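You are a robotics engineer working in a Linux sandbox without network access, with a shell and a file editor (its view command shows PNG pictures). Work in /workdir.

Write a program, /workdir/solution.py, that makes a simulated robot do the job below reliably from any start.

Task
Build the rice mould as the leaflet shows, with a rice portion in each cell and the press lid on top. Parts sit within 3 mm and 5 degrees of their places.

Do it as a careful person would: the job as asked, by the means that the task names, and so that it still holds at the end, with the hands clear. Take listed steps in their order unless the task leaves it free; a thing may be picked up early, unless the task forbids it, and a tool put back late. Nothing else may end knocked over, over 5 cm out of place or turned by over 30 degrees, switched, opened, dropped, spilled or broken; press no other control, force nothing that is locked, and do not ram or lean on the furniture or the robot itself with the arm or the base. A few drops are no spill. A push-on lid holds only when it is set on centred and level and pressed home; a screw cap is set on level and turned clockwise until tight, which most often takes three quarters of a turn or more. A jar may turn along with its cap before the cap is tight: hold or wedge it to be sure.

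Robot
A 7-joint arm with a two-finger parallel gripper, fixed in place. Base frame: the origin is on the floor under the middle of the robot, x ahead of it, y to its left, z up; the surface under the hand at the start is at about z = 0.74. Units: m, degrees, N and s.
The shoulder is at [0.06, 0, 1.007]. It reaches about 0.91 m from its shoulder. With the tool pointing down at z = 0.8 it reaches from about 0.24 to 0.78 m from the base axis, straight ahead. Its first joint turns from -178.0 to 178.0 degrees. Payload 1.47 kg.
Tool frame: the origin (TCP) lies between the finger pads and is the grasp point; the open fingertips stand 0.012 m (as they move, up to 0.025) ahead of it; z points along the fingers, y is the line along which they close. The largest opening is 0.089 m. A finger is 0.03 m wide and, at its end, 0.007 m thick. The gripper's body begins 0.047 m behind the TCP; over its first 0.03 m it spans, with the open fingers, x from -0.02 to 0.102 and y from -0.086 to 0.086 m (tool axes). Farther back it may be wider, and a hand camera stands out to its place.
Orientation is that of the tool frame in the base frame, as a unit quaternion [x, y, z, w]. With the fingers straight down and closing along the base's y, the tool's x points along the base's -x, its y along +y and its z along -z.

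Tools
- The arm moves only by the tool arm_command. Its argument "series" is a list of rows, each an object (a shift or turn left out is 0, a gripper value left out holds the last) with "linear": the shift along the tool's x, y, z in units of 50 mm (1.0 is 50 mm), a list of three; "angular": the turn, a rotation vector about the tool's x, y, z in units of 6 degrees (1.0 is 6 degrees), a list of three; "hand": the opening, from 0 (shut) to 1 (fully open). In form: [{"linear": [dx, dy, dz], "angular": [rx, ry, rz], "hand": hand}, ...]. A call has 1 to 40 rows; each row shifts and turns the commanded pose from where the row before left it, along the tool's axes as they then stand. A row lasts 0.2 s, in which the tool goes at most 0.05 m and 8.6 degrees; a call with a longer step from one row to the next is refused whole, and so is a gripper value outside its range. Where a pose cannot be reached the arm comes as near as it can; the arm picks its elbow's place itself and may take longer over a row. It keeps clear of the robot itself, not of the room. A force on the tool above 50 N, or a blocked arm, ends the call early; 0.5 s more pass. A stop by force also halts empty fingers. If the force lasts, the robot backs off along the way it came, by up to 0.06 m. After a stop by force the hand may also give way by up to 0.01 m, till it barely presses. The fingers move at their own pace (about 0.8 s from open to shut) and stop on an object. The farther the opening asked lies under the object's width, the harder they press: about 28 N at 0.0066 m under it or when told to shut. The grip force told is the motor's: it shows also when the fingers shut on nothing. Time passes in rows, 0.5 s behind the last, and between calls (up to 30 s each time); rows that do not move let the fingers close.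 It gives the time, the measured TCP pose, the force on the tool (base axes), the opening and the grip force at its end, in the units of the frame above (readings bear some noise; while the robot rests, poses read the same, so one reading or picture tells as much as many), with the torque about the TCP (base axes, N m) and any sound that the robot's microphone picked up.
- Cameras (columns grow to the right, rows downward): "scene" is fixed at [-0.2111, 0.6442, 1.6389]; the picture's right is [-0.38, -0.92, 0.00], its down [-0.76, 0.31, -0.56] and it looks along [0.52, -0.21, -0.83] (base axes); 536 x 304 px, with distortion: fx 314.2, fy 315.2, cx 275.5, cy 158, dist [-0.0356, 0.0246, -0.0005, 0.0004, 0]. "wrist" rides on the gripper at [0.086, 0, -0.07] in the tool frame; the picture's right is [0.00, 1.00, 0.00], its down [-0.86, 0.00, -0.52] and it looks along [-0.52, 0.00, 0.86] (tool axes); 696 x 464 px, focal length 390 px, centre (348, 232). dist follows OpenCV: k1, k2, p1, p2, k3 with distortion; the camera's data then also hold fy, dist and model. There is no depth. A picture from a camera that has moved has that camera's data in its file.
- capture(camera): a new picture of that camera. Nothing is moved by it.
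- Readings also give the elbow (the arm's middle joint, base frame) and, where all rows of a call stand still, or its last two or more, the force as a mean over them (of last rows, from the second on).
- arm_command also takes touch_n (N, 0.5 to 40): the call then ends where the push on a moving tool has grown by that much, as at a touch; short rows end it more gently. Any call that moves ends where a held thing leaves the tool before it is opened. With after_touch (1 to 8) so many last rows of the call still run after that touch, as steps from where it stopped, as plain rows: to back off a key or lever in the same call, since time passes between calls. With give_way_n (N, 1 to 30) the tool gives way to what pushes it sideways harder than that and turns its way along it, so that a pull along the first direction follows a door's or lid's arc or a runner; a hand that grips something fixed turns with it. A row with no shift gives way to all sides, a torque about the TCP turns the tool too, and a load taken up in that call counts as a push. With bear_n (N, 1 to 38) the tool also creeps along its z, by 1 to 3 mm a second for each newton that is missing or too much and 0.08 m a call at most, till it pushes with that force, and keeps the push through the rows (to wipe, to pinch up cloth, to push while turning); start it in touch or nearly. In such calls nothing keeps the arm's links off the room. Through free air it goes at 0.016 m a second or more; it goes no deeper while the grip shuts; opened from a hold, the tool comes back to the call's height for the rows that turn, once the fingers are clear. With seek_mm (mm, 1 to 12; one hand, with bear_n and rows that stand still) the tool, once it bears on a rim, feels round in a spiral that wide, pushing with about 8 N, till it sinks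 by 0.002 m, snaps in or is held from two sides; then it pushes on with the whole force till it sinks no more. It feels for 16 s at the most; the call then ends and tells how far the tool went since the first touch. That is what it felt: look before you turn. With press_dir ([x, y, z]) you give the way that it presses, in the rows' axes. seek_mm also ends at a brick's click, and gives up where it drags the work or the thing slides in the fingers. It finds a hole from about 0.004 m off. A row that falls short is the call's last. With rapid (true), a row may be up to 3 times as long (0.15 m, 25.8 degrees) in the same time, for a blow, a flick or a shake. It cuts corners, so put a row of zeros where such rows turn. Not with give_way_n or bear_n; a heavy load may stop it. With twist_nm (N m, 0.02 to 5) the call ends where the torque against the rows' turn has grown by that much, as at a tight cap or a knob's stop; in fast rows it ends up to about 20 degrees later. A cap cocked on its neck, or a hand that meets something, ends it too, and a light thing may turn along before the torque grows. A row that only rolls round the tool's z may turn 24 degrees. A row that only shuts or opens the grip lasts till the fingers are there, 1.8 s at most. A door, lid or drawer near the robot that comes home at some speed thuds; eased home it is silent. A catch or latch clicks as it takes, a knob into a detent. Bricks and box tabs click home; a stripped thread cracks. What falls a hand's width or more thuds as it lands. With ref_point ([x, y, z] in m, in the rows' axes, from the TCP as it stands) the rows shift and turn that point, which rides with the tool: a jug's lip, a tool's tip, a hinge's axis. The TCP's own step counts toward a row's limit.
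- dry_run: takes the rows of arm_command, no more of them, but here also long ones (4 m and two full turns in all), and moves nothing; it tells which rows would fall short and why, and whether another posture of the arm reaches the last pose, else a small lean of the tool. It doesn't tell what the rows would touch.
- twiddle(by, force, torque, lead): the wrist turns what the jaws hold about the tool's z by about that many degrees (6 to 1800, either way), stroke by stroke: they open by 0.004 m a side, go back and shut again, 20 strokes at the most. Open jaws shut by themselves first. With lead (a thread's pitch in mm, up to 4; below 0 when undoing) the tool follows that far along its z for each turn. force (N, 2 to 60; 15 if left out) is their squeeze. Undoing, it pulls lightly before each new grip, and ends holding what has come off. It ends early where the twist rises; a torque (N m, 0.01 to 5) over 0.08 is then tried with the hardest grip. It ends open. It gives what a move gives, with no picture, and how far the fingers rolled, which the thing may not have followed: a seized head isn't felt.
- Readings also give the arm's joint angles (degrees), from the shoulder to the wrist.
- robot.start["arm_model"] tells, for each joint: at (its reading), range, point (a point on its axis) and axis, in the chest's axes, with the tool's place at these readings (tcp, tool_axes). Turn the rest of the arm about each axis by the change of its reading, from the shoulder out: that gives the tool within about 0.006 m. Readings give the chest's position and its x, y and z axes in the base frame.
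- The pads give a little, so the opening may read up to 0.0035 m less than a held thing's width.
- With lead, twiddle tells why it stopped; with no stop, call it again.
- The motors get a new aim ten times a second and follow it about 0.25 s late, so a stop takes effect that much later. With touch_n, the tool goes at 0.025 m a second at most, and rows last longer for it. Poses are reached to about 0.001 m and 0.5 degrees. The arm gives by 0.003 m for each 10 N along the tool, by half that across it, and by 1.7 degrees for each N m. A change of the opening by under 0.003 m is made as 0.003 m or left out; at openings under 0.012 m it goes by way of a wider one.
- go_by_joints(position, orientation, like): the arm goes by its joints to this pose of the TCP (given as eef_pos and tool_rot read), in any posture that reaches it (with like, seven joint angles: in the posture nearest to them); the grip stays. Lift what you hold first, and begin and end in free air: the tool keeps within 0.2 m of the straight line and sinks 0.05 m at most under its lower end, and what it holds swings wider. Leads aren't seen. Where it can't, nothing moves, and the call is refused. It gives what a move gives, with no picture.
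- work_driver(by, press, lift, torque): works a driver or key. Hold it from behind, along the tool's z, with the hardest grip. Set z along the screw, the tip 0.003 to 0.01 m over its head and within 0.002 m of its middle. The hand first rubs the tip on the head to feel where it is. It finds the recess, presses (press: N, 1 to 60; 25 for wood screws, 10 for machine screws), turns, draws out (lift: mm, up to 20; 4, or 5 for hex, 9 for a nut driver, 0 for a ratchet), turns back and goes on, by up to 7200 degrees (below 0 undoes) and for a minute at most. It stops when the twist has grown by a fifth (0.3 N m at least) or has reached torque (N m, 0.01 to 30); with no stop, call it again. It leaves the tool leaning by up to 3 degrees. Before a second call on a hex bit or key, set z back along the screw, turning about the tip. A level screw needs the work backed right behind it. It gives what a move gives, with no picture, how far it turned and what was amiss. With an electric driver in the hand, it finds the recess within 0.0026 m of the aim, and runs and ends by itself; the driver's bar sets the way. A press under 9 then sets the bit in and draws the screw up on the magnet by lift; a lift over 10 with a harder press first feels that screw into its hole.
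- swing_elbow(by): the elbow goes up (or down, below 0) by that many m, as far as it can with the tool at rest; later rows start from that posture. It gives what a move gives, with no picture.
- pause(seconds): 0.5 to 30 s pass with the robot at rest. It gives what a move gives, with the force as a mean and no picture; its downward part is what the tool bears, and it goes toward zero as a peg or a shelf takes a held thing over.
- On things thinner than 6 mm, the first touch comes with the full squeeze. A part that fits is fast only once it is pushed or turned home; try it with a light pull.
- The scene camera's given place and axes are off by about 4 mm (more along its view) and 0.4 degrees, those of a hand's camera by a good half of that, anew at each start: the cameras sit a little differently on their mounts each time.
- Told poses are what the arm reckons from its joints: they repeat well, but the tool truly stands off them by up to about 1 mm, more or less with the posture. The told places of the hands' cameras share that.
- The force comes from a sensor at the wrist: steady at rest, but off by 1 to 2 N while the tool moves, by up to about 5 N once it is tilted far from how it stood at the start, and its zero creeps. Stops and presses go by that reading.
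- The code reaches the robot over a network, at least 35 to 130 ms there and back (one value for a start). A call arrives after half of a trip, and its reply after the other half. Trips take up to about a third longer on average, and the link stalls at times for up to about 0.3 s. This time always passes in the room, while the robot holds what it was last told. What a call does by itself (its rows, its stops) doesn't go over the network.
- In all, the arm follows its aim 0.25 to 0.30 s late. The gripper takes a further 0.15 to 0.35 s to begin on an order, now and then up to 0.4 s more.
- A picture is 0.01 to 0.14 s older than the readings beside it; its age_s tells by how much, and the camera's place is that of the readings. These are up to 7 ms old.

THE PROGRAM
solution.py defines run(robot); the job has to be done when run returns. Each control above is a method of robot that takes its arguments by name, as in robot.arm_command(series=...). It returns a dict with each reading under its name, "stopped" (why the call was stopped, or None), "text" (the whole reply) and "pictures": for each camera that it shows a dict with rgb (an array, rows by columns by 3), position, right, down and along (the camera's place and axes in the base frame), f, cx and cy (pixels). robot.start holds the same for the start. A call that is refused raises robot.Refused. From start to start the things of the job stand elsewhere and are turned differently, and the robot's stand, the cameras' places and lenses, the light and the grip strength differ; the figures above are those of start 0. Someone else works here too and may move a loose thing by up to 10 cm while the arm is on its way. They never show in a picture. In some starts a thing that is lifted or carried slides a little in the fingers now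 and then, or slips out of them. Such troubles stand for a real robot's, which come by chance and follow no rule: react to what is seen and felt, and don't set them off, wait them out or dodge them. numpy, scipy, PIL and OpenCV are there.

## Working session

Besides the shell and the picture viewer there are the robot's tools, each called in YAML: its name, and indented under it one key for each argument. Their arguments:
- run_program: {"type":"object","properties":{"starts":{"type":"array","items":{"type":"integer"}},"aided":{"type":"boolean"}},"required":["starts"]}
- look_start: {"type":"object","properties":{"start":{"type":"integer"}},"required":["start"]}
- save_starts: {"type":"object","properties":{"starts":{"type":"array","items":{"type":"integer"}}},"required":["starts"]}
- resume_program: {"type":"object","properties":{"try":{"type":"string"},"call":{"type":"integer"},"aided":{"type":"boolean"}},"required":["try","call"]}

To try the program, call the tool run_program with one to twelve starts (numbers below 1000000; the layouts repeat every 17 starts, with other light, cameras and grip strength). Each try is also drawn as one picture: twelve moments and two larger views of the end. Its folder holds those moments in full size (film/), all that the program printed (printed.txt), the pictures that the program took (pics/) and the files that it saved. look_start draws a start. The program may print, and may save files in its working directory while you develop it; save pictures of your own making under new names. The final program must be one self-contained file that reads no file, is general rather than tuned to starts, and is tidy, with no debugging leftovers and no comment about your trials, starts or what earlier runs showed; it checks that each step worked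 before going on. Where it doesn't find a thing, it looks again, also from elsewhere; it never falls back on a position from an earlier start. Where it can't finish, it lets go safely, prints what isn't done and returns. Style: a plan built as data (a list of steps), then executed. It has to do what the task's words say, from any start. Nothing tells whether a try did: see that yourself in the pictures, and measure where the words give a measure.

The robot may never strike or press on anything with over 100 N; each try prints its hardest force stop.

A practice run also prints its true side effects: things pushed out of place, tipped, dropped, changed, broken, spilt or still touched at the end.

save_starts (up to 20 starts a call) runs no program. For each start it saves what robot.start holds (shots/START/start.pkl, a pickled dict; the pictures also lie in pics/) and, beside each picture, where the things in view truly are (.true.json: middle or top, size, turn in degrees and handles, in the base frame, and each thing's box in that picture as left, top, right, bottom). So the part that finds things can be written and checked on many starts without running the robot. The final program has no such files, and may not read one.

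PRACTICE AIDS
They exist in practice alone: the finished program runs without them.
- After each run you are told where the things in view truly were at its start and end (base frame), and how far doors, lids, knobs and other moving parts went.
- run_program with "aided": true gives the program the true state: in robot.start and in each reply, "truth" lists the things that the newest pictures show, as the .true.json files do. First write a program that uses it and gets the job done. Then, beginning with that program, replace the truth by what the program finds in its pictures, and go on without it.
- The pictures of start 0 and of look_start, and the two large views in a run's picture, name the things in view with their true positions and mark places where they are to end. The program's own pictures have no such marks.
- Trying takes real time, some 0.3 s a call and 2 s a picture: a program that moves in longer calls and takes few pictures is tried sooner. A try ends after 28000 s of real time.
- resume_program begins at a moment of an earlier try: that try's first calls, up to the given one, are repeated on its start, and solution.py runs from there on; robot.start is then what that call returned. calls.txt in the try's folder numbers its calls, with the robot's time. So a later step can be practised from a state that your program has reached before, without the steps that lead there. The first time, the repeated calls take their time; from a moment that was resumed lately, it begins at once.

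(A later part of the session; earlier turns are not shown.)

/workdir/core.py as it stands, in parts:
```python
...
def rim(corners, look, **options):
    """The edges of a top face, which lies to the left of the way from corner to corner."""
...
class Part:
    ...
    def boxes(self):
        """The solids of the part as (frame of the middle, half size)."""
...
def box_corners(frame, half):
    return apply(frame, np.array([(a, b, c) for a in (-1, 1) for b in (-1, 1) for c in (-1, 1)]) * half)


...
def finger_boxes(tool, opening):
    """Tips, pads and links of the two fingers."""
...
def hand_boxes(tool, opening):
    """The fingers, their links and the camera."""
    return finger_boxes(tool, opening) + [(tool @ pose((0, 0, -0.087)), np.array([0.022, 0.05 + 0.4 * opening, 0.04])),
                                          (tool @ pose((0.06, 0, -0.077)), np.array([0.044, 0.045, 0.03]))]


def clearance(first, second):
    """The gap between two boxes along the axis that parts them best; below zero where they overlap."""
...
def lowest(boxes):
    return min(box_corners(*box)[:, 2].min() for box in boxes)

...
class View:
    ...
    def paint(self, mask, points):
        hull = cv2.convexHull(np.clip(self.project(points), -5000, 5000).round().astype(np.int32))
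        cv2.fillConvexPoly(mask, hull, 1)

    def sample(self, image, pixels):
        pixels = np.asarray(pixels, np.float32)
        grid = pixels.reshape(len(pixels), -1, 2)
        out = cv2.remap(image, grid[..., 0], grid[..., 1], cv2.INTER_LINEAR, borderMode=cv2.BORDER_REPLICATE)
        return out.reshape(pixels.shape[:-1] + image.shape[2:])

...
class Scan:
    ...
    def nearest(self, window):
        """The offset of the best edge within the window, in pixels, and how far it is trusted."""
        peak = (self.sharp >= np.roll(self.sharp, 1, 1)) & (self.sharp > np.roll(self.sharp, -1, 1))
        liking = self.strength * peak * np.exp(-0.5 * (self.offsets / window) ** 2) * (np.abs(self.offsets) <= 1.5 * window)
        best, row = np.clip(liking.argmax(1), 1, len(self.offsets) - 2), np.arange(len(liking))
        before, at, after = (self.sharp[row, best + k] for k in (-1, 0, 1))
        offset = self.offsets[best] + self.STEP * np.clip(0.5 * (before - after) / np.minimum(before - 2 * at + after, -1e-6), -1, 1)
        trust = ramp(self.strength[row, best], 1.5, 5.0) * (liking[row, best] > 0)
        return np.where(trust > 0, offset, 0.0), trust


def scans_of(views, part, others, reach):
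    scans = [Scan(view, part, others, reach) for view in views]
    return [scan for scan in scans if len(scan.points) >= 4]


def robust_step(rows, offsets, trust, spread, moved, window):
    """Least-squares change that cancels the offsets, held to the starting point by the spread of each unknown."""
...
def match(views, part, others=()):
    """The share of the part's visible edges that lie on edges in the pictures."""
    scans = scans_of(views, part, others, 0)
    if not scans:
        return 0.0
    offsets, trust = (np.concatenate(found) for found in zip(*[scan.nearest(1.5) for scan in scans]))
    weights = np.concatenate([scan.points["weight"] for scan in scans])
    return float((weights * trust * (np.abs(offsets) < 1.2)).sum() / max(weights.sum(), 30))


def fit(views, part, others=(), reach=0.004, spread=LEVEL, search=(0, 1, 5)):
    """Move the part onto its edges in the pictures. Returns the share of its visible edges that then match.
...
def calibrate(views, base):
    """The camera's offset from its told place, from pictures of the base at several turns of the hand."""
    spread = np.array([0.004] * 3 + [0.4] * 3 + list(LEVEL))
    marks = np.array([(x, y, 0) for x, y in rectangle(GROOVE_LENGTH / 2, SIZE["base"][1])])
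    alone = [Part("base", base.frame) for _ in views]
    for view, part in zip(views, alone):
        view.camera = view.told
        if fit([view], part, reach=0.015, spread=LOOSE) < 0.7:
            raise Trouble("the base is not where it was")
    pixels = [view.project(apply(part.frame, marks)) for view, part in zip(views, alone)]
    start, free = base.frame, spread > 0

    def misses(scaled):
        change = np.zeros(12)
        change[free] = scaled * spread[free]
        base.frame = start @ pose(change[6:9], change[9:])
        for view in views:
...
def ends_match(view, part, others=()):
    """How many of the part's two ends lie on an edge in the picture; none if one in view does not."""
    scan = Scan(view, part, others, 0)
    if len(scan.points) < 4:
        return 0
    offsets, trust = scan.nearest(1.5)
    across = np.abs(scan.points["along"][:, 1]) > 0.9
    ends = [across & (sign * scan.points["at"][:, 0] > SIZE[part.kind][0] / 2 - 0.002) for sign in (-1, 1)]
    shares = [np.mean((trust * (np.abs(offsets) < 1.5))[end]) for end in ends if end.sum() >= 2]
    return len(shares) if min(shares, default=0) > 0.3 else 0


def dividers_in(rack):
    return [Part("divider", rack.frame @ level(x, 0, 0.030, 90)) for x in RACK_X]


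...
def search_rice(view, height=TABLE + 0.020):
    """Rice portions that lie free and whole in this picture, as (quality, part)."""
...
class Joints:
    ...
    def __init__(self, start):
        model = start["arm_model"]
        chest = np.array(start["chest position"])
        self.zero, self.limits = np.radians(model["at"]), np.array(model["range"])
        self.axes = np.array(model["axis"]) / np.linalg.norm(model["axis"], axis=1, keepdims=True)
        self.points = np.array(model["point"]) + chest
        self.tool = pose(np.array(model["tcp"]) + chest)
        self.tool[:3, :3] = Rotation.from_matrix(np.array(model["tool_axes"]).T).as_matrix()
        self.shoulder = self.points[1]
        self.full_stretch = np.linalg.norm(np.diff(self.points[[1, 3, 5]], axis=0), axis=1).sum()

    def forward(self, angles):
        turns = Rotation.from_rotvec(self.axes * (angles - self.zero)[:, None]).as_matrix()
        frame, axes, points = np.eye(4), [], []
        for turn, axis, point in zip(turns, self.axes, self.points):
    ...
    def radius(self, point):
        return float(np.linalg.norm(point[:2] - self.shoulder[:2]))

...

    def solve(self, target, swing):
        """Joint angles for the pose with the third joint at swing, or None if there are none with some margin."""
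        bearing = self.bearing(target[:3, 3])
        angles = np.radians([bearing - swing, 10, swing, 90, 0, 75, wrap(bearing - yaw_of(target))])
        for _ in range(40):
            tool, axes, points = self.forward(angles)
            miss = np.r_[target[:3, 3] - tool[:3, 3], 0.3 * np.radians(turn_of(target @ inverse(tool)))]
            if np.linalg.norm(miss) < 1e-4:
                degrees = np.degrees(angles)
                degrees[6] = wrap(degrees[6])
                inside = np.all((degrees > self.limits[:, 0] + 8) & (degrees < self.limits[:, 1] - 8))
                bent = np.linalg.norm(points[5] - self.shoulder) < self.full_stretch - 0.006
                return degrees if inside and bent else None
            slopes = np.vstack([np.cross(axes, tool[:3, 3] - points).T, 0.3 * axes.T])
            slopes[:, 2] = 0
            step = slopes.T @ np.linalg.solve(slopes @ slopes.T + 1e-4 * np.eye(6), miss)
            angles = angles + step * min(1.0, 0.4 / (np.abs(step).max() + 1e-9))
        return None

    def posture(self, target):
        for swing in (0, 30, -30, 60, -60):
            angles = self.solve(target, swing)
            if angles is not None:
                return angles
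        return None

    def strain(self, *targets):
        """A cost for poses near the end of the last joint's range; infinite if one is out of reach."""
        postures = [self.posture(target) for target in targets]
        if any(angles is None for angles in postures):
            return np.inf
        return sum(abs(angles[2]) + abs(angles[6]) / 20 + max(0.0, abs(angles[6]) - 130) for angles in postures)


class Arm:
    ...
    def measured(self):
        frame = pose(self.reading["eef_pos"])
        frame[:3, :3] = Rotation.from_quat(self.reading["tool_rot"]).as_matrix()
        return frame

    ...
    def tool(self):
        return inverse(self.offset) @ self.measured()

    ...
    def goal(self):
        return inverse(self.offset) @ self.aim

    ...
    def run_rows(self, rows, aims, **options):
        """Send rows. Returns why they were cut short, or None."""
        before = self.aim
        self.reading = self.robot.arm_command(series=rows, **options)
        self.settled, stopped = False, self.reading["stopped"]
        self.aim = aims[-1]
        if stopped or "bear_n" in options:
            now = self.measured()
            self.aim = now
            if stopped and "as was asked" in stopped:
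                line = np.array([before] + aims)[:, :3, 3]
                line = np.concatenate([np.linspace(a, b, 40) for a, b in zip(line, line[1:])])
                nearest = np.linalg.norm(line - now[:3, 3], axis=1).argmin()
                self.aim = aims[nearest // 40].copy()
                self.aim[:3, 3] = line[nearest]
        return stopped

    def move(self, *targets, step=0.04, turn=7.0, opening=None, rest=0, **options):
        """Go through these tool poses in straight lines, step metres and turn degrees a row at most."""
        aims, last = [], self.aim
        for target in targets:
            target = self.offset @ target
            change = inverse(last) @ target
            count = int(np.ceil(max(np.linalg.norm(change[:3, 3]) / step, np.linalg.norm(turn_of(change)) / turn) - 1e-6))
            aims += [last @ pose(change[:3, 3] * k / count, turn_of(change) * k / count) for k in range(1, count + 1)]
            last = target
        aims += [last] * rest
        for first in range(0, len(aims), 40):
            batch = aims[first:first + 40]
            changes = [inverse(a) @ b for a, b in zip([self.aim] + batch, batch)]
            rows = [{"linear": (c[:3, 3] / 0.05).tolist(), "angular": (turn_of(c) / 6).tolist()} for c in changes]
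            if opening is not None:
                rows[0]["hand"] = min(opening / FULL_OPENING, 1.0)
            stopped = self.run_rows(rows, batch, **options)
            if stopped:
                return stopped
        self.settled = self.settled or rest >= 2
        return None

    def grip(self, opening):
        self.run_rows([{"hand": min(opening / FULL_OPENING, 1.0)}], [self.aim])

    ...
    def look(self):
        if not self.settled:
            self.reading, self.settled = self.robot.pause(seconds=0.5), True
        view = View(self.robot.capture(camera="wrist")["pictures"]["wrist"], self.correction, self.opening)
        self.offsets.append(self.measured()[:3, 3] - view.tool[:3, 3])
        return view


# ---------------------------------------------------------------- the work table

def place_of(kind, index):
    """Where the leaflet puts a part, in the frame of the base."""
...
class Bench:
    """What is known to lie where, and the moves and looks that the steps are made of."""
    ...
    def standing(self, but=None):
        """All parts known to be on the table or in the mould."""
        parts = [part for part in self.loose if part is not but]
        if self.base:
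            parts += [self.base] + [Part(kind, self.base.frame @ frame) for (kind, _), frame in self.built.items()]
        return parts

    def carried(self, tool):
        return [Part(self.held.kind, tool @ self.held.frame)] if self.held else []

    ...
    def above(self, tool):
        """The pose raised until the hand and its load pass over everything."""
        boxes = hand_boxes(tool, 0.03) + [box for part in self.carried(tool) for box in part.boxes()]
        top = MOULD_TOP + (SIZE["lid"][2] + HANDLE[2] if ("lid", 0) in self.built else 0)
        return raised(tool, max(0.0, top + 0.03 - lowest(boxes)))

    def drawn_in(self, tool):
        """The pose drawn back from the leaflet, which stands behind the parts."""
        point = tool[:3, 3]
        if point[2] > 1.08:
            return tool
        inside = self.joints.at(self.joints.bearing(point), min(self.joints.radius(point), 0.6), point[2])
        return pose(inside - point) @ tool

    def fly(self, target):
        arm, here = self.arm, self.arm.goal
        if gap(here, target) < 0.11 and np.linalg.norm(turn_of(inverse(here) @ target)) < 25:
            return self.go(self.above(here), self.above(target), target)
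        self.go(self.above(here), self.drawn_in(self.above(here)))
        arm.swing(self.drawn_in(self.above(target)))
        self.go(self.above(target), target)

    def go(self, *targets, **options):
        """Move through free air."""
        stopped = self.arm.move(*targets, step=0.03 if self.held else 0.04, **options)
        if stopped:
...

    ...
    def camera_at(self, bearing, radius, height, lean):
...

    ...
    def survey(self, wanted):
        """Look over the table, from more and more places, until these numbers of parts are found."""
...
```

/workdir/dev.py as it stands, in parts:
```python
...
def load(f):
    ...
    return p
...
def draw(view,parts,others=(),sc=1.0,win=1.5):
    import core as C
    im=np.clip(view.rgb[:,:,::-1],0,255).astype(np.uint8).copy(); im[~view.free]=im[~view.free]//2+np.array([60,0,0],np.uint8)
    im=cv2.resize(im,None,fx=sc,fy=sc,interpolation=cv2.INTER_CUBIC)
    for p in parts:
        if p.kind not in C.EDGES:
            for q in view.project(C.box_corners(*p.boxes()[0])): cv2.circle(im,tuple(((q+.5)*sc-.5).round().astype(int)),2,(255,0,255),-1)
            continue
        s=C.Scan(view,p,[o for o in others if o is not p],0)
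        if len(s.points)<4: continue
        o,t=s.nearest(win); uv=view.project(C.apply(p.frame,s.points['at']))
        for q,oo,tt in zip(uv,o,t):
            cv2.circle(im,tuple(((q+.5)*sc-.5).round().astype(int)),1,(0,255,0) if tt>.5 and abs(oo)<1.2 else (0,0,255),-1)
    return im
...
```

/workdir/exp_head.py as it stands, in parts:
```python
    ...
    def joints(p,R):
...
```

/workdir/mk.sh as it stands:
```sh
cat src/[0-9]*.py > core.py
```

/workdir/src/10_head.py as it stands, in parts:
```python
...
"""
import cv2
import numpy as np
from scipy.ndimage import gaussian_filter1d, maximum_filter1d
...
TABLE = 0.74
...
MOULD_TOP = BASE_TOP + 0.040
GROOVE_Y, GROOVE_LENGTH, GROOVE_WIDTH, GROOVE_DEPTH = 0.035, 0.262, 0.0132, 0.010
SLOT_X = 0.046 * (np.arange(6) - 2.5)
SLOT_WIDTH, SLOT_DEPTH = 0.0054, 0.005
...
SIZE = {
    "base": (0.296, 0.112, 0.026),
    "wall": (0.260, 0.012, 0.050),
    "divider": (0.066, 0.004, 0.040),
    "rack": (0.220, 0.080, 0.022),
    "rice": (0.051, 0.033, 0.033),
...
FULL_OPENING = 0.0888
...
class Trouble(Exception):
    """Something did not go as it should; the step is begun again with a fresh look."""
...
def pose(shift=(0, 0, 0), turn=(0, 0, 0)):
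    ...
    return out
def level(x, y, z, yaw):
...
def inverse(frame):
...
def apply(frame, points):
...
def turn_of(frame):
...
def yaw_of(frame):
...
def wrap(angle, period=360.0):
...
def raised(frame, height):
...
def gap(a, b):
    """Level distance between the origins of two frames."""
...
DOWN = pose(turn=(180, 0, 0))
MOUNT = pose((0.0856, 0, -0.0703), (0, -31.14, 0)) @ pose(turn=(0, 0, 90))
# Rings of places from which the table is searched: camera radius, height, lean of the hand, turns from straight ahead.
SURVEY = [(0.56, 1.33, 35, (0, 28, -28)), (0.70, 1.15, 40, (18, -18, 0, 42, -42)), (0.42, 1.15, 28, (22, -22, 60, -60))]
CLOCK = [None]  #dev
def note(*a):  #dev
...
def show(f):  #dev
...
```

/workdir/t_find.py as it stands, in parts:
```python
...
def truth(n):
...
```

View /workdir/v/a.png

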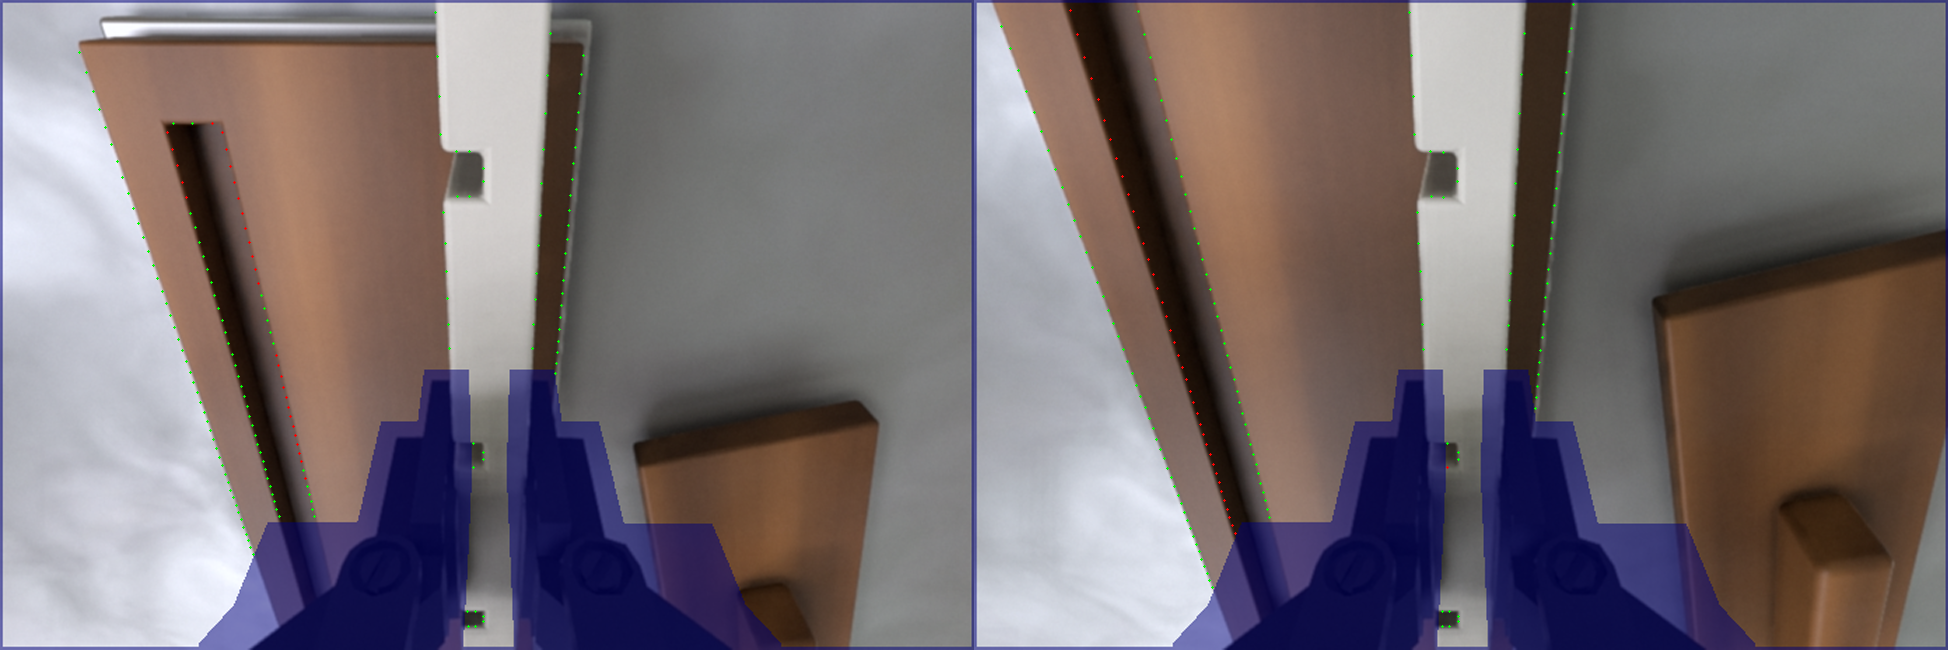

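```bash
cd /workdir; grep -n "11[01]\.[0-9] s" runs/008_start5/calls.txt; sed -i 's/0.035, 0.262, 0.0132, 0.010/0.035, 0.2622, 0.0138, 0.010/' src/10_head.py
python - <<'EOF'
s=open('/workdir/src/30_view.py').read()
s=s.replace('''    offsets, trust = (np.concatenate(found) for found in zip(*[scan.nearest(1.5) for scan in scans]))
    weights = np.concatenate([scan.points["weight"] for scan in scans])
    return float((weights * trust * (np.abs(offsets) < 1.2)).sum() / max(weights.sum(), 30))
''','''    weights = np.concatenate([scan.points["weight"] for scan in scans])
    return float((weights * np.concatenate([scan.matching() for scan in scans])).sum() / max(weights.sum(), 30))
''')
s=s.replace('''        return np.where(trust > 0, offset, 0.0), trust

''','''        return np.where(trust > 0, offset, 0.0), trust

    def matching(self):
        """How surely each point lies on an edge in the picture."""
        slack = max(1.3, 0.0006 * self.scale)
        offsets, trust = self.nearest(1.2 * slack)
        return trust * (np.abs(offsets) < slack)

''')
open('/workdir/src/30_view.py','w').write(s)
s=open('/workdir/src/40_find.py').read()
s=s.replace('''    offsets, trust = scan.nearest(1.5)
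    across''','''    across''').replace("np.mean((trust * (np.abs(offsets) < 1.5))[end])","scan.matching()[end].mean()")
open('/workdir/src/40_find.py','w').write(s)
s=open('/workdir/dev.py').read()
s=s.replace("o,t=s.nearest(win); uv","t=s.matching(); o=t*0; uv")
open('/workdir/dev.py','w').write(s)
EOF
python - <<'EOF'
import pickle,base64,zlib
st=pickle.load(open('/workdir/shots/5/start.pkl','rb'))
d={k:st[k] for k in ('arm_model','chest position')}
d['scene']={k:[float(x) for x in st['pictures']['scene'][k]] for k in ('position','along')}
open('/workdir/x_res.py','w').write('''
def resumed(robot):
    D=%r
    r=dict(robot.pause(seconds=0.5)); r.update(D); r['pictures']={'wrist':robot.capture(camera='wrist')['pictures']['wrist'],'scene':D['scene']}
    class R:
        start=r
        def __getattr__(s,k): return getattr(robot,k)
    return R()
'''%d)
EOF
cat > x_wall2.py <<'EOF'
def run(robot):
    b=Bench(resumed(robot)); arm=b.arm
    arm.correction=pose((-0.00076,-0.00054,-0.00355),(-0.13,0.11,-0.20)); b.base=Part('base',level(0.46041,0.05924,0.766,85.77))
    v=arm.look(); w=Part('wall',v.tool@inverse(level(0,0,-0.008,180)@DOWN))
    note(fit([v],w,reach=0.004,spread=(0.005,0.001,0.004,0.1,3,0.5),search=(0,2,4))); b.held=Part('wall',inverse(v.tool)@w.frame)
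    def look():
        v=arm.look(); w=b.carried(v.tool)[0]; old=w.frame; q=fit([v],w,reach=0.004,spread=(0.005,0.001,0.004,0.1,3,0.5),search=(0,2,4)); b.held.frame=inverse(v.tool)@w.frame
        ob=b.base.frame; q2=fit([v],b.base,[w],reach=0.003,spread=(0,0.01,0,0,0,3)); note('  look %.2f %.2f'%(q,q2),show(inverse(old)@w.frame),show(inverse(ob)@b.base.frame))
    look()
    def st(tag,stopped):
        r=arm.reading; note(tag,show(inverse(P)@arm.tool@b.held.frame),np.round(r['wrist_force'],1),np.round(r['ft_torque'],2),(stopped or '')[:150])
    for mode in ('wiggle','seek','roll'):
      for dx,dy,dyaw in ((0,1.3,0),(0,-1.3,0),(0,0.5,0.6),(-1.6,0.8,0)):
        P=b.base.frame@place_of('wall',1); H=inverse(b.held.frame)
        Q=P@level(dx/1000,dy/1000,0,dyaw)
        note(mode,dx,dy,dyaw)
        if mode!='roll':
            b.go(raised(Q@H,0.022),raised(Q@H,0.013))
            s=arm.move(raised(Q@H,-0.003),step=0.002,touch_n=3); st('  down',None)
        if mode=='wiggle':
            G=arm.goal; ts=[G@level(x/1000,y/1000,0,0) for x,y in ((0,1.5),(0,0),(0,-1.5),(1.5,-1.5),(1.5,0),(1.5,1.5),(0,1.5),(-1.5,1.5),(-1.5,0),(-1.5,-1.5),(0,0))]
            s=arm.move(*ts,step=0.0008,bear_n=4,rest=3); st('  wig',s)
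        if mode=='seek':
            s=arm.run_rows([{}]*3,[arm.aim],bear_n=6,seek_mm=3); st('  seek',s); print(arm.reading['text'][:300])
        if mode=='roll':
            E=Q@pose((0,0,-0.05))   # bottom middle
            def at(y,z,roll): return E@pose((0,y,z),(roll,0,0))@pose((0,0,0.05))@H
            b.go(raised(Q@H,0.022),at(0.004,0.014,8))
            s=arm.move(at(0.004,0.005,8),step=0.002,touch_n=3); st('  down',None)
            G=arm.goal; s=arm.move(pose(-0.005*Q[:3,1])@G,step=0.0008,bear_n=3,rest=2); st('  slide',s)
            z=(inverse(E)@arm.tool@b.held.frame@pose((0,0,-0.05)))[2,3]
            s=arm.move(at(0,z,0),turn=2); st('  unroll',s)
        b.go(raised(arm.goal,0.016)); b.go(raised(P@H,0.016)); look()
EOF
sh mk.sh; cat core.py x_res.py x_wall2.py > solution.py
```

```text
72:72 110.9 s pause
73:73 111.0 s capture
```

resume_program:
  try: "008_start5"
  call: 73

```text
start 5: the program ran to its end; ended at 249 s after 92 calls; force stops 0; side effects: md wall is still touched; picture: runs/009_start5/film.png
truly, at the start (base frame, m): mould base middle [0.46, 0.059, 0.753], turned -94.0 degrees; slotted wall middle [0.593, 0.335, 0.765], turned -87.0 degrees; slotted wall middle [0.659, 0.336, 0.765], turned 76.0 degrees; divider middle [0.348, 0.458, 0.772], turned -82.0 degrees; divider middle [0.353, 0.422, 0.772], turned -82.0 degrees; divider middle [0.358, 0.386, 0.772], turned -82.0 degrees; divider middle [0.363, 0.351, 0.772], turned -82.0 degrees; divider middle [0.368, 0.315, 0.772], turned -82.0 degrees; divider middle [0.373, 0.279, 0.772], turned -82.0 degrees; rice portion middle [0.389, -0.196, 0.76], turned -87.0 degrees; rice portion middle [0.393, -0.266, 0.76], turned -87.0 degrees; rice portion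 middle [0.396, -0.336, 0.76], turned -87.0 degrees; rice portion middle [0.473, -0.227, 0.76], turned -87.0 degrees; rice portion middle [0.476, -0.297, 0.76], turned -87.0 degrees; press lid middle [0.616, -0.055, 0.764], turned -79.0 degrees; divider rack middle [0.36, 0.369, 0.751], turned -82.0 degrees
truly, at the end (base frame, m): mould base middle [0.46, 0.059, 0.753], turned -94.0 degrees; slotted wall middle [0.494, 0.057, 0.795], turned -94.0 degrees; slotted wall middle [0.659, 0.336, 0.765], turned 76.0 degrees; divider middle [0.348, 0.458, 0.772], turned -82.0 degrees; divider middle [0.353, 0.422, 0.772], turned -82.0 degrees; divider middle [0.358, 0.386, 0.772], turned -82.0 degrees; divider middle [0.363, 0.351, 0.772], turned -82.0 degrees; divider middle [0.368, 0.315, 0.772], turned -82.0 degrees; divider middle [0.373, 0.279, 0.772], turned -82.0 degrees; rice portion middle [0.389, -0.196, 0.76], turned -87.0 degrees; rice portion middle [0.393, -0.266, 0.76], turned -87.0 degrees; rice portion middle [0.396, -0.336, 0.76], turned -87.0 degrees; rice portion middle [0.473, -0.227, 0.76], turned -87.0 degrees; rice portion middle [0.476, -0.297, 0.76], turned -87.0 degrees; press lid middle [0.616, -0.055, 0.764], turned -79.0 degrees; red tray middle [0.434, -0.264, 0.745], turned -87.0 degrees
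0.85, 4.49]
ft_torque: [-0.23, 0.07, -0.06]
grip_width: 0.0119
grasp_force: 27.8
joint angles: [8.3, 10.9, -1.4, 135.4, 3.1, 33.6, -81.4]
elbow: [0.1661, 0.0141, 1.2851
 202.6   look 0.96 1.00 [-0.08 -0.02 0.71 | 0.00 0.51 0.14] [-0.00 0.31 0.00 | 0.00 0.00 -0.03]
 202.6 seek -1.6 0.8 0
 205.1   down [-1.69 0.93 8.72 | 0.27 -0.03 -0.08] [-0.7 -0.4 -0.2] [-0.03  0.05 -0.05] 
 209.0   seek [-1.18 0.71 0.42 | 0.03 -0.12 0.09] [-0.2 -0.3  0.2] [ 0.07  0.01 -0.01] stopped in row 3: it sank and bears again, or is held from two sides; the commanded pose is now the measured one
t: 209.0
eef_pos: [0.4955, 0.0571, 0.7963]
tool_rot: [0.732, 0.681, 0.01, -0.009]
wrist_force: [-0.2, -0.3, 0.2]
mean force: [-2.13, -0.54, 3.36]
ft_torque: [0.07, 0.01, -0.01]
grip_width: 0.0119
grasp_force: 27.6
joint angles: [8.1, 10.9, -1.1, 135.4, 3.2, 33.4, -81.6]
elbow: [0.166, 0.0141, 1.2849
 211.6   look 1.00 0.99 [-0.08 0.06 0.11 | 0.00 -0.07 -0.03] [-0.00 -0.20 0.00 | 0.00 0.00 0.04]
 211.6 roll 0 1.3 0
 214.4   down [-0.68 -1.52 9.74 | 8.06 -0.14 0.13] [-0.6 -0.2  0.3] [0.17 0.   0.08] 
 216.8   slide [0.09 -6.58 6.94 | 8.06 -0.14 -0.03] [-0.7  0.6 -0.4] [0.08 0.01 0.01] 
 218.6   unroll [-0.09 0.81 7.23 | -0.31 0.13 0.03] [-1.7 -0.4 -1.1] [ 0.01  0.08 -0.02] 
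 221.2   look 0.96 0.99 [-0.05 0.01 -0.02 | 0.00 -0.16 0.04] [-0.00 0.14 0.00 | 0.00 0.00 -0.09]
 221.2 roll 0 -1.3 0
 224.0   down [0.18 -4.17 8.94 | 7.80 0.11 -0.07] [-0.5 -0.1  0.5] [-0.15  0.11 -0.08] 
 226.4   slide [-0.50 -7.00 4.23 | 8.21 0.20 0.01] [ 3.1 -0.6  0.4] [-0.09 -0.05  0.07] 
 227.9   unroll [0.10 -0.62 4.33 | 0.18 -0.01 0.15] [ 3.7 -0.3 -0.6] [ 0.08 -0.11 -0.03] 
 230.8   look 0.89 0.99 [-0.06 -0.20 0.24 | 0.00 -0.23 0.00] [-0.00 0.15 0.00 | 0.00 0.00 0.15]
 230.8 roll 0 0.5 0.6
 233.4   down [0.55 -3.43 10.33 | 7.81 -0.13 0.42] [ 0.2  0.  -1. ] [0.   0.05 0.01] 
 235.8   slide [0.46 -7.38 6.43 | 8.05 0.12 0.01] [2.1 1.1 0.4] [ 0.12 -0.09 -0.21] 
 237.3   unroll [0.14 0.13 6.35 | -0.39 0.14 0.50] [ 1.6  0.  -1. ] [-0.01 -0.08 -0.27] 
 240.0   look 1.00 0.97 [-0.14 0.16 -0.15 | 0.00 -0.05 -0.10] [0.00 0.20 0.00 | 0.00 0.00 0.02]
 240.0 roll -1.6 0.8 0
 242.7   down [-1.63 -2.27 9.40 | 7.50 -0.19 0.64] [-0.7  0.  -0.2] [0.08 0.04 0.08] 
 245.1   slide [-0.84 -6.42 7.30 | 8.04 0.40 0.22] [ 0.7 -2.6  1.6] [ 0.23 -0.04 -0.19] 
 246.7   unroll [-1.45 0.04 7.80 | -0.23 0.09 0.14] [-0.4 -3.   2.7] [ 0.39 -0.03 -0.03] 
 249.3   look 0.98 0.99 [0.14 0.06 0.20 | 0.00 0.13 0.04] [-0.00 -0.10 0.00 | 0.00 0.00 -0.01]
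```

```bash
cd /workdir; grep -E "^ *[0-9]+\.[0-9] " runs/009_start5/printed.txt | cut -c1-190 | head -36; grep "^stopped" runs/009_start5/printed.txt
```

```text
 112.0 1.0
 112.0   look 1.00 0.97 [-0.00 0.01 -0.03 | 0.00 -0.01 0.00] [0.00 0.07 0.00 | 0.00 0.00 0.17]
 112.0 wiggle 0 1.3 0
 114.7   down [-0.15 1.47 8.97 | -0.33 -0.04 -0.09] [-0.3  0.3 -0.8] [-0.06 -0.01 -0.01] 
 120.5   wig [-0.20 0.44 0.47 | -0.16 -0.20 -0.17] [-2.3 -1.1  1.5] [-0.23  0.11 -0.09] 
 123.1   look 1.00 0.99 [-0.01 0.03 0.06 | 0.00 -0.01 -0.02] [-0.00 -0.22 0.00 | 0.00 0.00 -0.14]
 123.1 wiggle 0 -1.3 0
 126.4   down [-0.30 0.16 0.75 | 0.16 -0.03 0.03] [ 0.  -0.2 -1. ] [0.04 0.01 0.  ] 
 132.2   wig [0.15 -0.41 0.25 | 0.16 -0.03 -0.05] [-0.4 -0.1  3.1] [ 0.5  -0.01  0.04] 
 134.9   look 0.96 1.00 [-0.07 -0.10 0.29 | 0.00 -0.13 0.04] [-0.00 0.34 0.00 | 0.00 0.00 -0.03]
 134.9 wiggle 0 0.5 0.6
 137.5   down [0.14 0.09 8.07 | 0.00 -0.34 0.42] [-0.3 -0.2 -1.3] [ 0.04 -0.03  0.01] 
 143.3   wig [0.21 0.22 0.57 | -0.18 0.14 0.50] [-0.9  0.2  2.8] [ 0.11 -0.02 -0.22] 
 145.9   look 1.00 0.99 [-0.22 0.09 0.07 | 0.00 -0.29 -0.15] [0.00 0.02 0.00 | 0.00 0.00 0.11]
 145.9 wiggle -1.6 0.8 0
 148.5   down [-1.36 0.47 8.80 | 0.06 -0.06 0.07] [-1.1 -0.9  0. ] [ 0.03 -0.01 -0.03] 
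 154.3   wig [-1.25 0.16 0.59 | 0.15 -0.13 0.07] [-0.1 -1.9  2.9] [-0.25  0.04 -0.12] 
 156.9   look 1.00 1.00 [-0.02 -0.09 0.03 | 0.00 -0.09 0.06] [-0.00 0.01 0.00 | 0.00 0.00 -0.03]
 156.9 seek 0 1.3 0
 159.3   down [-0.89 0.49 8.24 | 0.15 -0.22 0.17] [-1.1 -0.2  0.7] [-0.08  0.01 -0.08] 
 162.2   seek [-0.59 -0.55 0.54 | 0.44 0.60 0.17] [-0.5 -0.2  0.8] [-0.2   0.05 -0.06] stopped in row 3: it sank and bears again, or is held from two sides; the commanded pose is now the mea
 164.8   look 1.00 0.99 [-0.40 0.16 0.13 | 0.00 -0.77 0.05] [-0.00 0.02 0.00 | 0.00 0.00 -0.01]
 164.8 seek 0 -1.3 0
 168.1   down [0.19 0.10 0.98 | -0.21 -0.03 0.07] [ 0.5 -0.3 -1.1] [ 0.01 -0.02  0.  ] 
 185.2   seek [0.32 0.94 -0.01 | -0.47 0.53 0.24] [-1.3  8.1  2.9] [ 0.13  0.08 -0.34] 
 188.0   look 0.98 1.00 [-0.14 -0.06 0.71 | 0.00 -0.69 -0.12] [-0.00 -0.18 0.00 | 0.00 0.00 0.03]
 188.0 seek 0 0.5 0.6
 190.3   down [4.63 1.63 10.40 | 0.11 -0.22 0.65] [ 0.1 -0.3 -1.2] [0.04 0.02 0.  ] 
 199.9   seek [0.30 -0.33 -0.21 | -0.13 -0.63 -0.08] [-0.6  0.4  2. ] [-0.23  0.07 -0.06] stopped in row 3: it sank and bears again, or is held from two sides; the commanded pose is now the 
 202.6   look 0.96 1.00 [-0.08 -0.02 0.71 | 0.00 0.51 0.14] [-0.00 0.31 0.00 | 0.00 0.00 -0.03]
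 202.6 seek -1.6 0.8 0
 205.1   down [-1.69 0.93 8.72 | 0.27 -0.03 -0.08] [-0.7 -0.4 -0.2] [-0.03  0.05 -0.05] 
 209.0   seek [-1.18 0.71 0.42 | 0.03 -0.12 0.09] [-0.2 -0.3  0.2] [ 0.07  0.01 -0.01] stopped in row 3: it sank and bears again, or is held from two sides; the commanded pose is now the mea
 211.6   look 1.00 0.99 [-0.08 0.06 0.11 | 0.00 -0.07 -0.03] [-0.00 -0.20 0.00 | 0.00 0.00 0.04]
 211.6 roll 0 1.3 0
 214.4   down [-0.68 -1.52 9.74 | 8.06 -0.14 0.13] [-0.6 -0.2  0.3] [0.17 0.   0.08] 
```

```bash
cd /workdir; python - <<'EOF'
s=open('src/10_head.py').read()
s=s.replace("SURVEY = [(0.56, 1.33, 35, (0, 28, -28)), (0.70, 1.15, 40, (18, -18, 0, 42, -42)), (0.42, 1.15, 28, (22, -22, 60, -60))]",
"SURVEY = [(0.52, 1.30, 29, (0, 30, -30)), (0.70, 1.15, 35, (18, -18, 0, 42, -42)), (0.42, 1.15, 28, (22, -22, 60, -60))]")
open('src/10_head.py','w').write(s)
s=open('src/30_view.py').read()
s=s.replace('''    def sample(self, image, pixels):''','''    def without(self, parts):
        """The same view with the pixels of these parts left out."""
        covered = np.zeros(self.free.shape, np.uint8)
        for frame, half in (box for part in parts for box in part.boxes()):
            corners = box_corners(frame, half + 0.001)
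            inside = np.linspace(corners[:4], corners[4:], 30).reshape(-1, 3)
            self.paint(covered, inside[apply(inverse(self.camera), inside)[:, 2] > 0.02])
        other = copy.copy(self)
        other.free = self.free & (covered == 0)
        return other

    def sample(self, image, pixels):''')
open('src/30_view.py','w').write(s)
s=open('src/10_head.py').read()
s=s.replace("import cv2\n","import copy\nimport itertools\n\nimport cv2\n")
open('src/10_head.py','w').write(s)
s=open('src/50_arm.py').read()
s=s.replace('''        self.reading = self.robot.arm_command(series=rows, **options)
''','''        self.reading = self.robot.arm_command(series=rows, **options)
        if self.reading["stopped"] and "as was asked" not in self.reading["stopped"]:  #dev
            note("STOPPED", self.reading["stopped"], self.reading["eef_pos"], self.opening)  #dev
        if "sound" in self.reading["text"]:  #dev
            note("SOUND", [l for l in self.reading["text"].splitlines() if "sound" in l])  #dev
''')
s=s.replace('''        self.offsets.append(self.measured()[:3, 3] - view.tool[:3, 3])
''','''        self.offsets.append(self.measured()[:3, 3] - view.tool[:3, 3])
        if np.linalg.norm((self.aim - self.measured())[:3, 3]) > 0.0015:
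            note("AIM OFF", show(inverse(self.aim) @ self.measured()))  #dev
            self.aim = self.measured()
''')
open('src/50_arm.py','w').write(s)
EOF
cat >> src/60_bench.py <<'EOF'

    def track(self, view, reach=0.004):
        """Bring the poses of the base and of the walls in it up to date. False if they are not there."""
        others = [part for part in self.standing() if part is not self.base] + self.carried(view.tool)
        if ("wall", 1) not in self.built or ("wall", 0) not in self.built:
            base = Part("base", self.base.frame)
            quality = fit([view], base, others, reach, spread=(0.0005, 0.01, 0, 0, 0, 3.0))
            note("  base %.2f" % quality, show(inverse(self.base.frame) @ base.frame))  #dev
            if quality > 0.6:
                self.base = base
            return quality > 0.6
        walls = [Part("wall", self.base.frame @ self.built["wall", index]) for index in (0, 1)]
        others = [part for part in others if part.kind not in ("wall", "divider")]
        quality = min(fit([view], wall, others, reach) for wall in walls)
        first, second = (inverse(self.base.frame) @ wall.frame @ inverse(place_of("wall", index)) for index, wall in enumerate(walls))
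        note("  walls %.2f" % quality, show(first), show(second))  #dev
        if quality < 0.6 or gap(first, second) > 0.004:
            return False
        self.base = Part("base", self.base.frame @ level(*(first + second)[:2, 3] / 2, 0, (yaw_of(first) + yaw_of(second)) / 2))
        for index, wall in enumerate(walls):
            self.built["wall", index] = inverse(self.base.frame) @ wall.frame
        return True

    def place(self, kind, index):
        """Where a part has to go. A divider goes by the slots of the walls as they stand."""
        if kind != "divider":
            return self.base.frame @ place_of(kind, index)
        ends = [apply(self.base.frame @ self.built["wall", side], (x, SLOT_DEPTH - SIZE["wall"][1] / 2, 0))
                for side, x in enumerate((SLOT_X[index], -SLOT_X[index]))]
        return level(*(ends[0] + ends[1]) / 2, np.degrees(np.arctan2(*(ends[0] - ends[1])[1::-1])))
EOF
cat > src/70_steps.py <<'EOF'

# ---------------------------------------------------------------- steps

# For each kind: height of the TCP over the part's top, width between the pads, opening on the way down,
# and how far along the part it may be taken.
GRIP = {
    "wall": (-0.008, 0.012, 0.026, (0, 0.02, -0.02, 0.04, -0.04, 0.07, -0.07, 0.10, -0.10)),
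    "divider": (0.0, 0.004, 0.018, (0,)),
    "rice": (0.009, 0.033, 0.048, (0,)),
    "lid": (0.029, 0.020, 0.040, (0, 0.025, -0.025)),
}
IN_HAND = (0.005, 0.001, 0.004, 0.1, 4.0, 0.5)


def measure_base(bench):
    """Find the base and use it to measure how the wrist camera sits."""
    found = bench.survey({"base": 1})
    if not found:
        raise Trouble("the base is not to be seen")
    base, views = found[0], []
    bearing = bench.joints.bearing(base.frame[:3, 3])
    for turn, distance, lean in ((110, 0.205, 5), (-110, 0.205, 5), (0, 0.29, 15)):
        hand = pose(base.frame[:3, 3], (0, 0, bearing + turn)) @ DOWN @ pose(turn=(0, lean, 0))
        bench.fly(hand @ pose(turn=turn_of(MOUNT)) @ pose((0, 0.03, -distance)) @ inverse(MOUNT))
        views.append(bench.arm.look())
    bench.arm.correction = calibrate(views, base)
    note("cal", show(bench.arm.correction), show(base.frame))  #dev
    bench.base = base


def find_parts(bench):
    for part in bench.survey({"wall": 2, "rack": 1, "rice": 3, "lid": 1}):
        bench.loose += [part] + (dividers_in(part) if part.kind == "rack" else [])


def choose_grasp(bench, part, places):
    """The least slanted grasp that is in reach and clear of all else: (pose in the part's frame, roll, place)."""
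    height, _, opening, offsets = GRIP[part.kind]
    middle = part.frame[:3, 3]
    outward = np.sign(np.dot(part.frame[:2, :2].T, middle[:2] - bench.joints.shoulder[:2]))
    obstacles = [box for other in bench.standing(but=part) if gap(other.frame, part.frame) < 0.4 for box in other.boxes()]
    options = itertools.product(offsets, range(0, 31, 6), range(0, 11 if part.kind in ("rice", "divider") else 56, 5))
    for along, pitch, roll in sorted(options, key=lambda o: 250 * abs(o[0]) + 0.7 * o[1] + o[2]):
        choices = []
        rolled = part.frame @ pose((along, 0, height), (roll * outward[1], 0, 0))
        for flip in (0, 180):
            turned = pose(turn=(0, -pitch * outward[0], 0)) @ level(0, 0, 0, flip) @ DOWN
            tool, grasp = rolled @ turned, pose((along, 0, height)) @ turned
            if not bench.joints.near_enough(tool):
                break
            hand = hand_boxes(tool, opening)
            if lowest(hand) < TABLE + 0.002 or min(clearance(box, hand_boxes(grasp, opening)[-1]) for box in Part(part.kind, np.eye(4)).boxes()) < 0.006:
                continue
            if min((clearance(a, b) for a in hand for b in obstacles), default=1) < 0.002:
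                continue
            for index, place in places:
                choices.append((bench.joints.strain(tool, place @ grasp), inverse(part.frame) @ tool, grasp, index, place))
        choices = [choice for choice in choices if np.isfinite(choice[0])]
        if choices:
            note("grasp", part.kind, "r %.3f" % bench.joints.radius(middle), along, pitch, roll)  #dev
            return min(choices, key=lambda choice: choice[0])[1:4]
    raise Trouble(f"there is no way to take the {part.kind}")


def confirm(bench, view, part):
    """Fit a loose part afresh in a close picture. False if it is not there."""
    old = part.frame  #dev
    if part.kind == "rice":
        found = [other for _, other in search_rice(view) if gap(other.frame, part.frame) < 0.015]
        if found:
            turn = wrap(yaw_of(found[0].frame) - yaw_of(part.frame), 180)
            part.frame = level(*found[0].frame[:3, 3], yaw_of(part.frame) + turn)
        note("  confirm rice", len(found), show(inverse(old) @ part.frame))  #dev
        return bool(found)
    quality = fit([view], part, bench.standing(but=part), reach=0.006 if part.kind == "divider" else 0.012)
    note("  confirm %.2f" % quality, ends_match(view, part), show(inverse(old) @ part.frame))  #dev
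    return quality > 0.6 and (part.kind == "divider" or ends_match(view, part) > 0)


def fetch(bench, kind, indices):
    """Take the nearest loose part of that kind. Returns which of the places it is held for."""
    arm = bench.arm
    if not any(part.kind == kind for part in bench.loose):
        bench.loose += bench.survey({kind: 1})
    part = min((part for part in bench.loose if part.kind == kind), key=lambda part: bench.joints.radius(part.frame[:3, 3]))
    turns = (0,) if kind == "wall" else (0, 180)
    places = [(index, bench.place(kind, index) @ level(0, 0, 0, turn)) for index in indices for turn in turns]
    approach, grasp, index = choose_grasp(bench, part, places)
    _, width, opening, _ = GRIP[kind]
    backs = ((0.06, 0, -0.09), (0.02, 0, -0.12), (-0.02, 0, -0.15)) if kind in ("wall", "lid") else ((0, 0, -0.06), (0, 0, -0.09))
    lookouts = [part.frame @ approach @ pose(back) for back in backs]
    bench.fly(next((tool for tool in lookouts if bench.joints.posture(tool) is not None), lookouts[-1]), opening=FULL_OPENING)
    if not confirm(bench, arm.look(), part):
        bench.loose.remove(part)
        raise Trouble(f"the {kind} is not where it was")
    tool = part.frame @ approach
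    bench.go(tool @ pose((0, 0, -0.04)), opening=opening, rest=1)
    if arm.move(tool, step=0.005, touch_n=5):
        bench.go(tool @ pose((0, 0, -0.06)))
        raise Trouble(f"the fingers met something on their way to the {kind}")
    arm.grip(0.0305 if kind == "rice" else 0)
    note("  grip", arm.opening, arm.reading["grasp_force"], arm.reading["wrist_force"], show(inverse(tool) @ arm.tool))  #dev
    bench.loose.remove(part)
    bench.held = Part(kind, inverse(grasp))
    bench.go(raised(tool, 0.03))
    return index


def check_hold(bench, view):
    """Fit the held part in the picture, since it may have slid in the fingers."""
    part, = bench.carried(view.tool)
    if part.kind == "rice":
        return
    old = part.frame  #dev
    spread = np.array(IN_HAND) * (part.kind != "lid", 1, 1, 1, 1, 1)
    quality = fit([view], part, reach=0.006, spread=spread, search=(0, 2, 4) if part.kind != "lid" else (1, 2, 4))
    note("  held %.2f" % quality, show(inverse(old) @ part.frame))  #dev
    if quality < 0.5:
        raise Trouble(f"the {part.kind} does not sit in the fingers as it should")
    bench.held.frame = inverse(view.tool) @ part.frame


def tool_for(bench, kind, index):
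    """The tool pose that brings the held part to its place, the nearer way round."""
    turns = (0,) if kind == "wall" else (0, 180)
    tools = [bench.place(kind, index) @ level(0, 0, 0, turn) @ inverse(bench.held.frame) for turn in turns]
    return min(tools, key=bench.joints.strain)


def seat(bench, tool, entry):
    """Lower the held part into its fit, feeling round for it if it comes to stand on the rim."""
    arm = bench.arm
    bench.go(raised(tool, entry + 0.004))
    for size in (0, 0.0015, 0.003):
        if size:
            ring = ((0, 1), (0, -1), (1, -1), (1, 1), (-1, 1), (-1, -1), (0, 0))
            arm.move(*[arm.goal @ pose((size * x, size * y, 0)) for x, y in ring], step=0.0008, bear_n=4)
            arm.move(raised(tool, arm.goal[2, 3] - tool[2, 3] + 0.001))
        arm.move(raised(tool, -0.003), step=0.002, touch_n=3)
        note("  seat", size, show(inverse(tool) @ arm.tool), arm.reading["wrist_force"], arm.reading["ft_torque"])  #dev
        if arm.tool[2, 3] < tool[2, 3] + 0.002:
            return
    bench.go(raised(tool, entry + 0.01))
    raise Trouble(f"the {bench.held.kind} does not go in")


def put(bench, kind, index):
    arm = bench.arm
    stations = {"wall": ((0.07, 0, 0.07), (0, 0, 0.017)), "divider": ((0, 0, 0.055),), "rice": ((0, 0, 0.06),),
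                "lid": ((0, 0.13, 0.08),)}[kind]
    for ahead, aside, height in stations:
        tool = tool_for(bench, kind, index)
        bench.fly(raised(level(0, 0, 0, 0) @ pose(level(0, 0, 0, yaw_of(tool))[:3, :3] @ (ahead, aside, 0)) @ tool, height))
        view = arm.look()
        check_hold(bench, view)
        if not bench.track(view):
            raise Trouble("the base is not where it was")
    tool = tool_for(bench, kind, index)
    if kind == "rice":
        tool = raised(tool, MOULD_TOP + 0.002 - lowest(finger_boxes(tool, 0.03)))
        bench.go(raised(tool, 0.025))
        note("  lower", arm.move(tool, step=0.004, touch_n=2), arm.reading["grasp_force"])  #dev
    else:
        if kind == "lid":
            bench.go(raised(tool, 0.08))
        seat(bench, tool, {"wall": GROOVE_DEPTH, "divider": 0.04, "lid": 0.01}[kind])
    arm.grip(GRIP[kind][2] - (0.008 if kind == "rice" else 0))
    bench.held = None
    bench.built[kind, index] = place_of(kind, index)
    bench.go(raised(arm.goal, 0.05))
    arm.look()  #dev


def build(bench, kind, indices):
    indices = [index for index in indices if (kind, index) not in bench.built]
    put(bench, kind, fetch(bench, kind, indices))


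PLAN = ([("find the base", measure_base, ()), ("find the parts", find_parts, ())]
        + [(f"wall {number}", build, ("wall", (0, 1))) for number in (1, 2)]
        + [(f"divider {number + 1}", build, ("divider", (index,))) for number, index in enumerate((0, 5, 2, 3, 1, 4))]
        + [(f"rice portion {index + 1}", build, ("rice", (index,))) for index in range(5)]
        + [("press lid", build, ("lid", (0,)))])


def run(robot):
    bench = Bench(robot)
    for name, step, arguments in PLAN:
        note("==", name)  #dev
        try:
            step(bench, *arguments)
        except Trouble as trouble:
            print("Not done:", name, "-", trouble)
            bench.arm.look()  #dev
            return
    bench.fly(bench.camera_at(bench.joints.bearing(bench.base.frame[:3, 3]), bench.joints.radius(bench.base.frame[:3, 3]), 1.1, 31))
    bench.arm.look()  #dev
EOF
python - <<'EOF'
s=open('/workdir/src/60_bench.py').read()
s=s.replace('''    def fly(self, target):
        arm, here = self.arm, self.arm.goal
        if gap(here, target) < 0.11 and np.linalg.norm(turn_of(inverse(here) @ target)) < 25:
            return self.go(self.above(here), self.above(target), target)
        self.go(self.above(here), self.drawn_in(self.above(here)))
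''','''    def fly(self, target, opening=None):
        arm, here = self.arm, self.arm.goal
        if gap(here, target) < 0.11 and np.linalg.norm(turn_of(inverse(here) @ target)) < 25:
            return self.go(self.above(here), self.above(target), target, opening=opening)
        self.go(self.above(here), self.drawn_in(self.above(here)), opening=opening)
''')
open('/workdir/src/60_bench.py','w').write(s)
s=open('/workdir/src/50_arm.py').read()
s=s.replace('''    def solve(self, target, swing):''','''    def near_enough(self, target):
        """A quick test of whether the wrist can come near enough for this pose."""
        flange = apply(target, (0, 0, -self.flange))
        toward = self.shoulder - flange
        along = toward @ target[:3, 2]
        return np.hypot(along, np.sqrt(toward @ toward - along ** 2) - self.wrist_step) < self.full_stretch - 0.006

    def solve(self, target, swing):''')
s=s.replace('''axis=1).sum()

    def forward''','''axis=1).sum()
        wrist = apply(inverse(self.tool), self.points[5])
        self.flange, self.wrist_step = -wrist[2], np.hypot(*wrist[:2])

    def forward''')
s=s.replace('''    def posture(self, target):
        for swing in (0, 30, -30, 60, -60):''','''    def posture(self, target):
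        for swing in (0, 30, -30, 60, -60) if self.near_enough(target) else ():''')
s=s.replace("        aims += [last] * rest\n","        aims += [last] * max(rest, opening is not None and not aims and abs(opening - self.opening) > 0.003)\n")
open('/workdir/src/50_arm.py','w').write(s)
EOF
sh mk.sh; cp core.py solution.py; python t_reach.py | tail -4; cat > t_plan.py <<'EOF'
import pickle,time,sys
from core import *
import core
from t_find import truth
class R: pass
for n in range(17):
    r=R(); r.start=pickle.load(open(f'shots/{n}/start.pkl','rb')); b=Bench(r); out=[]
    core.note=lambda *a: out.append(a[1:]) if any(a[3:]) else None
    for k,c,yaw in truth(n):
        z={'divider':0.792,'rice':0.777}.get(k,TABLE+SIZE[k][2]); p=Part(k,level(c[0],c[1],z,yaw))
        if k=='base': b.base=p
        else: b.loose.append(p)
    t0=time.time()
    for kind in ('wall','divider','rice','lid'):
        for i,p in enumerate(sorted([p for p in b.loose if p.kind==kind],key=lambda p:b.joints.radius(p.frame[:3,3]))):
            try: choose_grasp(b,p,[(i,b.base.frame@place_of(kind,i)@level(0,0,0,t)) for t in ((0,) if kind=='wall' else (0,180))])
            except Trouble as e: out.append(str(e))
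            b.loose.remove(p); b.built[kind,i]=place_of(kind,i)
    print(n,'%.1fs'%(time.time()-t0),' '.join(' '.join(map(str,o))+';' for o in out))
EOF
python t_plan.py
```

```text
z0.78 0:0.715 5:0.740 10:0.760 15:0.780 20:0.795 25:0.815 30:0.830 35:0.840 40:0.850 50:0.865 
z0.83 0:0.715 5:0.735 10:0.755 15:0.775 20:0.795 25:0.815 30:0.830 35:0.845 40:0.855 50:0.875 
z0.88 0:0.705 5:0.730 10:0.750 15:0.770 20:0.790 25:0.810 30:0.830 35:0.845 40:0.855 50:0.880 
z0.93 0:0.695 5:0.715 10:0.740 15:0.760 20:0.785 25:0.805 30:0.820 35:0.840 40:0.855 50:0.880 
0 0.3s wall r 0.762 0 12 5; rice r 0.724 0 6 0; rice r 0.734 0 0 5;
1 0.3s 
2 0.3s wall r 0.783 0 6 15;
3 0.2s wall r 0.738 0 12 0;
4 0.2s wall r 0.722 0 6 0;
5 0.3s 
6 0.3s wall r 0.772 0 12 10; wall r 0.869 0.07 18 20; lid r 0.729 0 0 5;
7 0.3s lid r 0.746 0 6 5;
8 0.3s 
9 0.3s wall r 0.806 0 30 5; wall r 0.863 0 0 50; lid r 0.803 0 0 25;
10 0.2s wall r 0.724 0 6 0; rice r 0.742 0 12 0; rice r 0.757 0 18 0; lid r 0.766 0 0 15;
11 0.2s rice r 0.747 0 12 0;
12 0.3s 
13 0.2s wall r 0.785 0 0 20;
14 0.3s 
15 0.3s wall r 0.798 0 6 20; lid r 0.719 0 6 0;
16 0.3s lid r 0.724 0 6 0;
```

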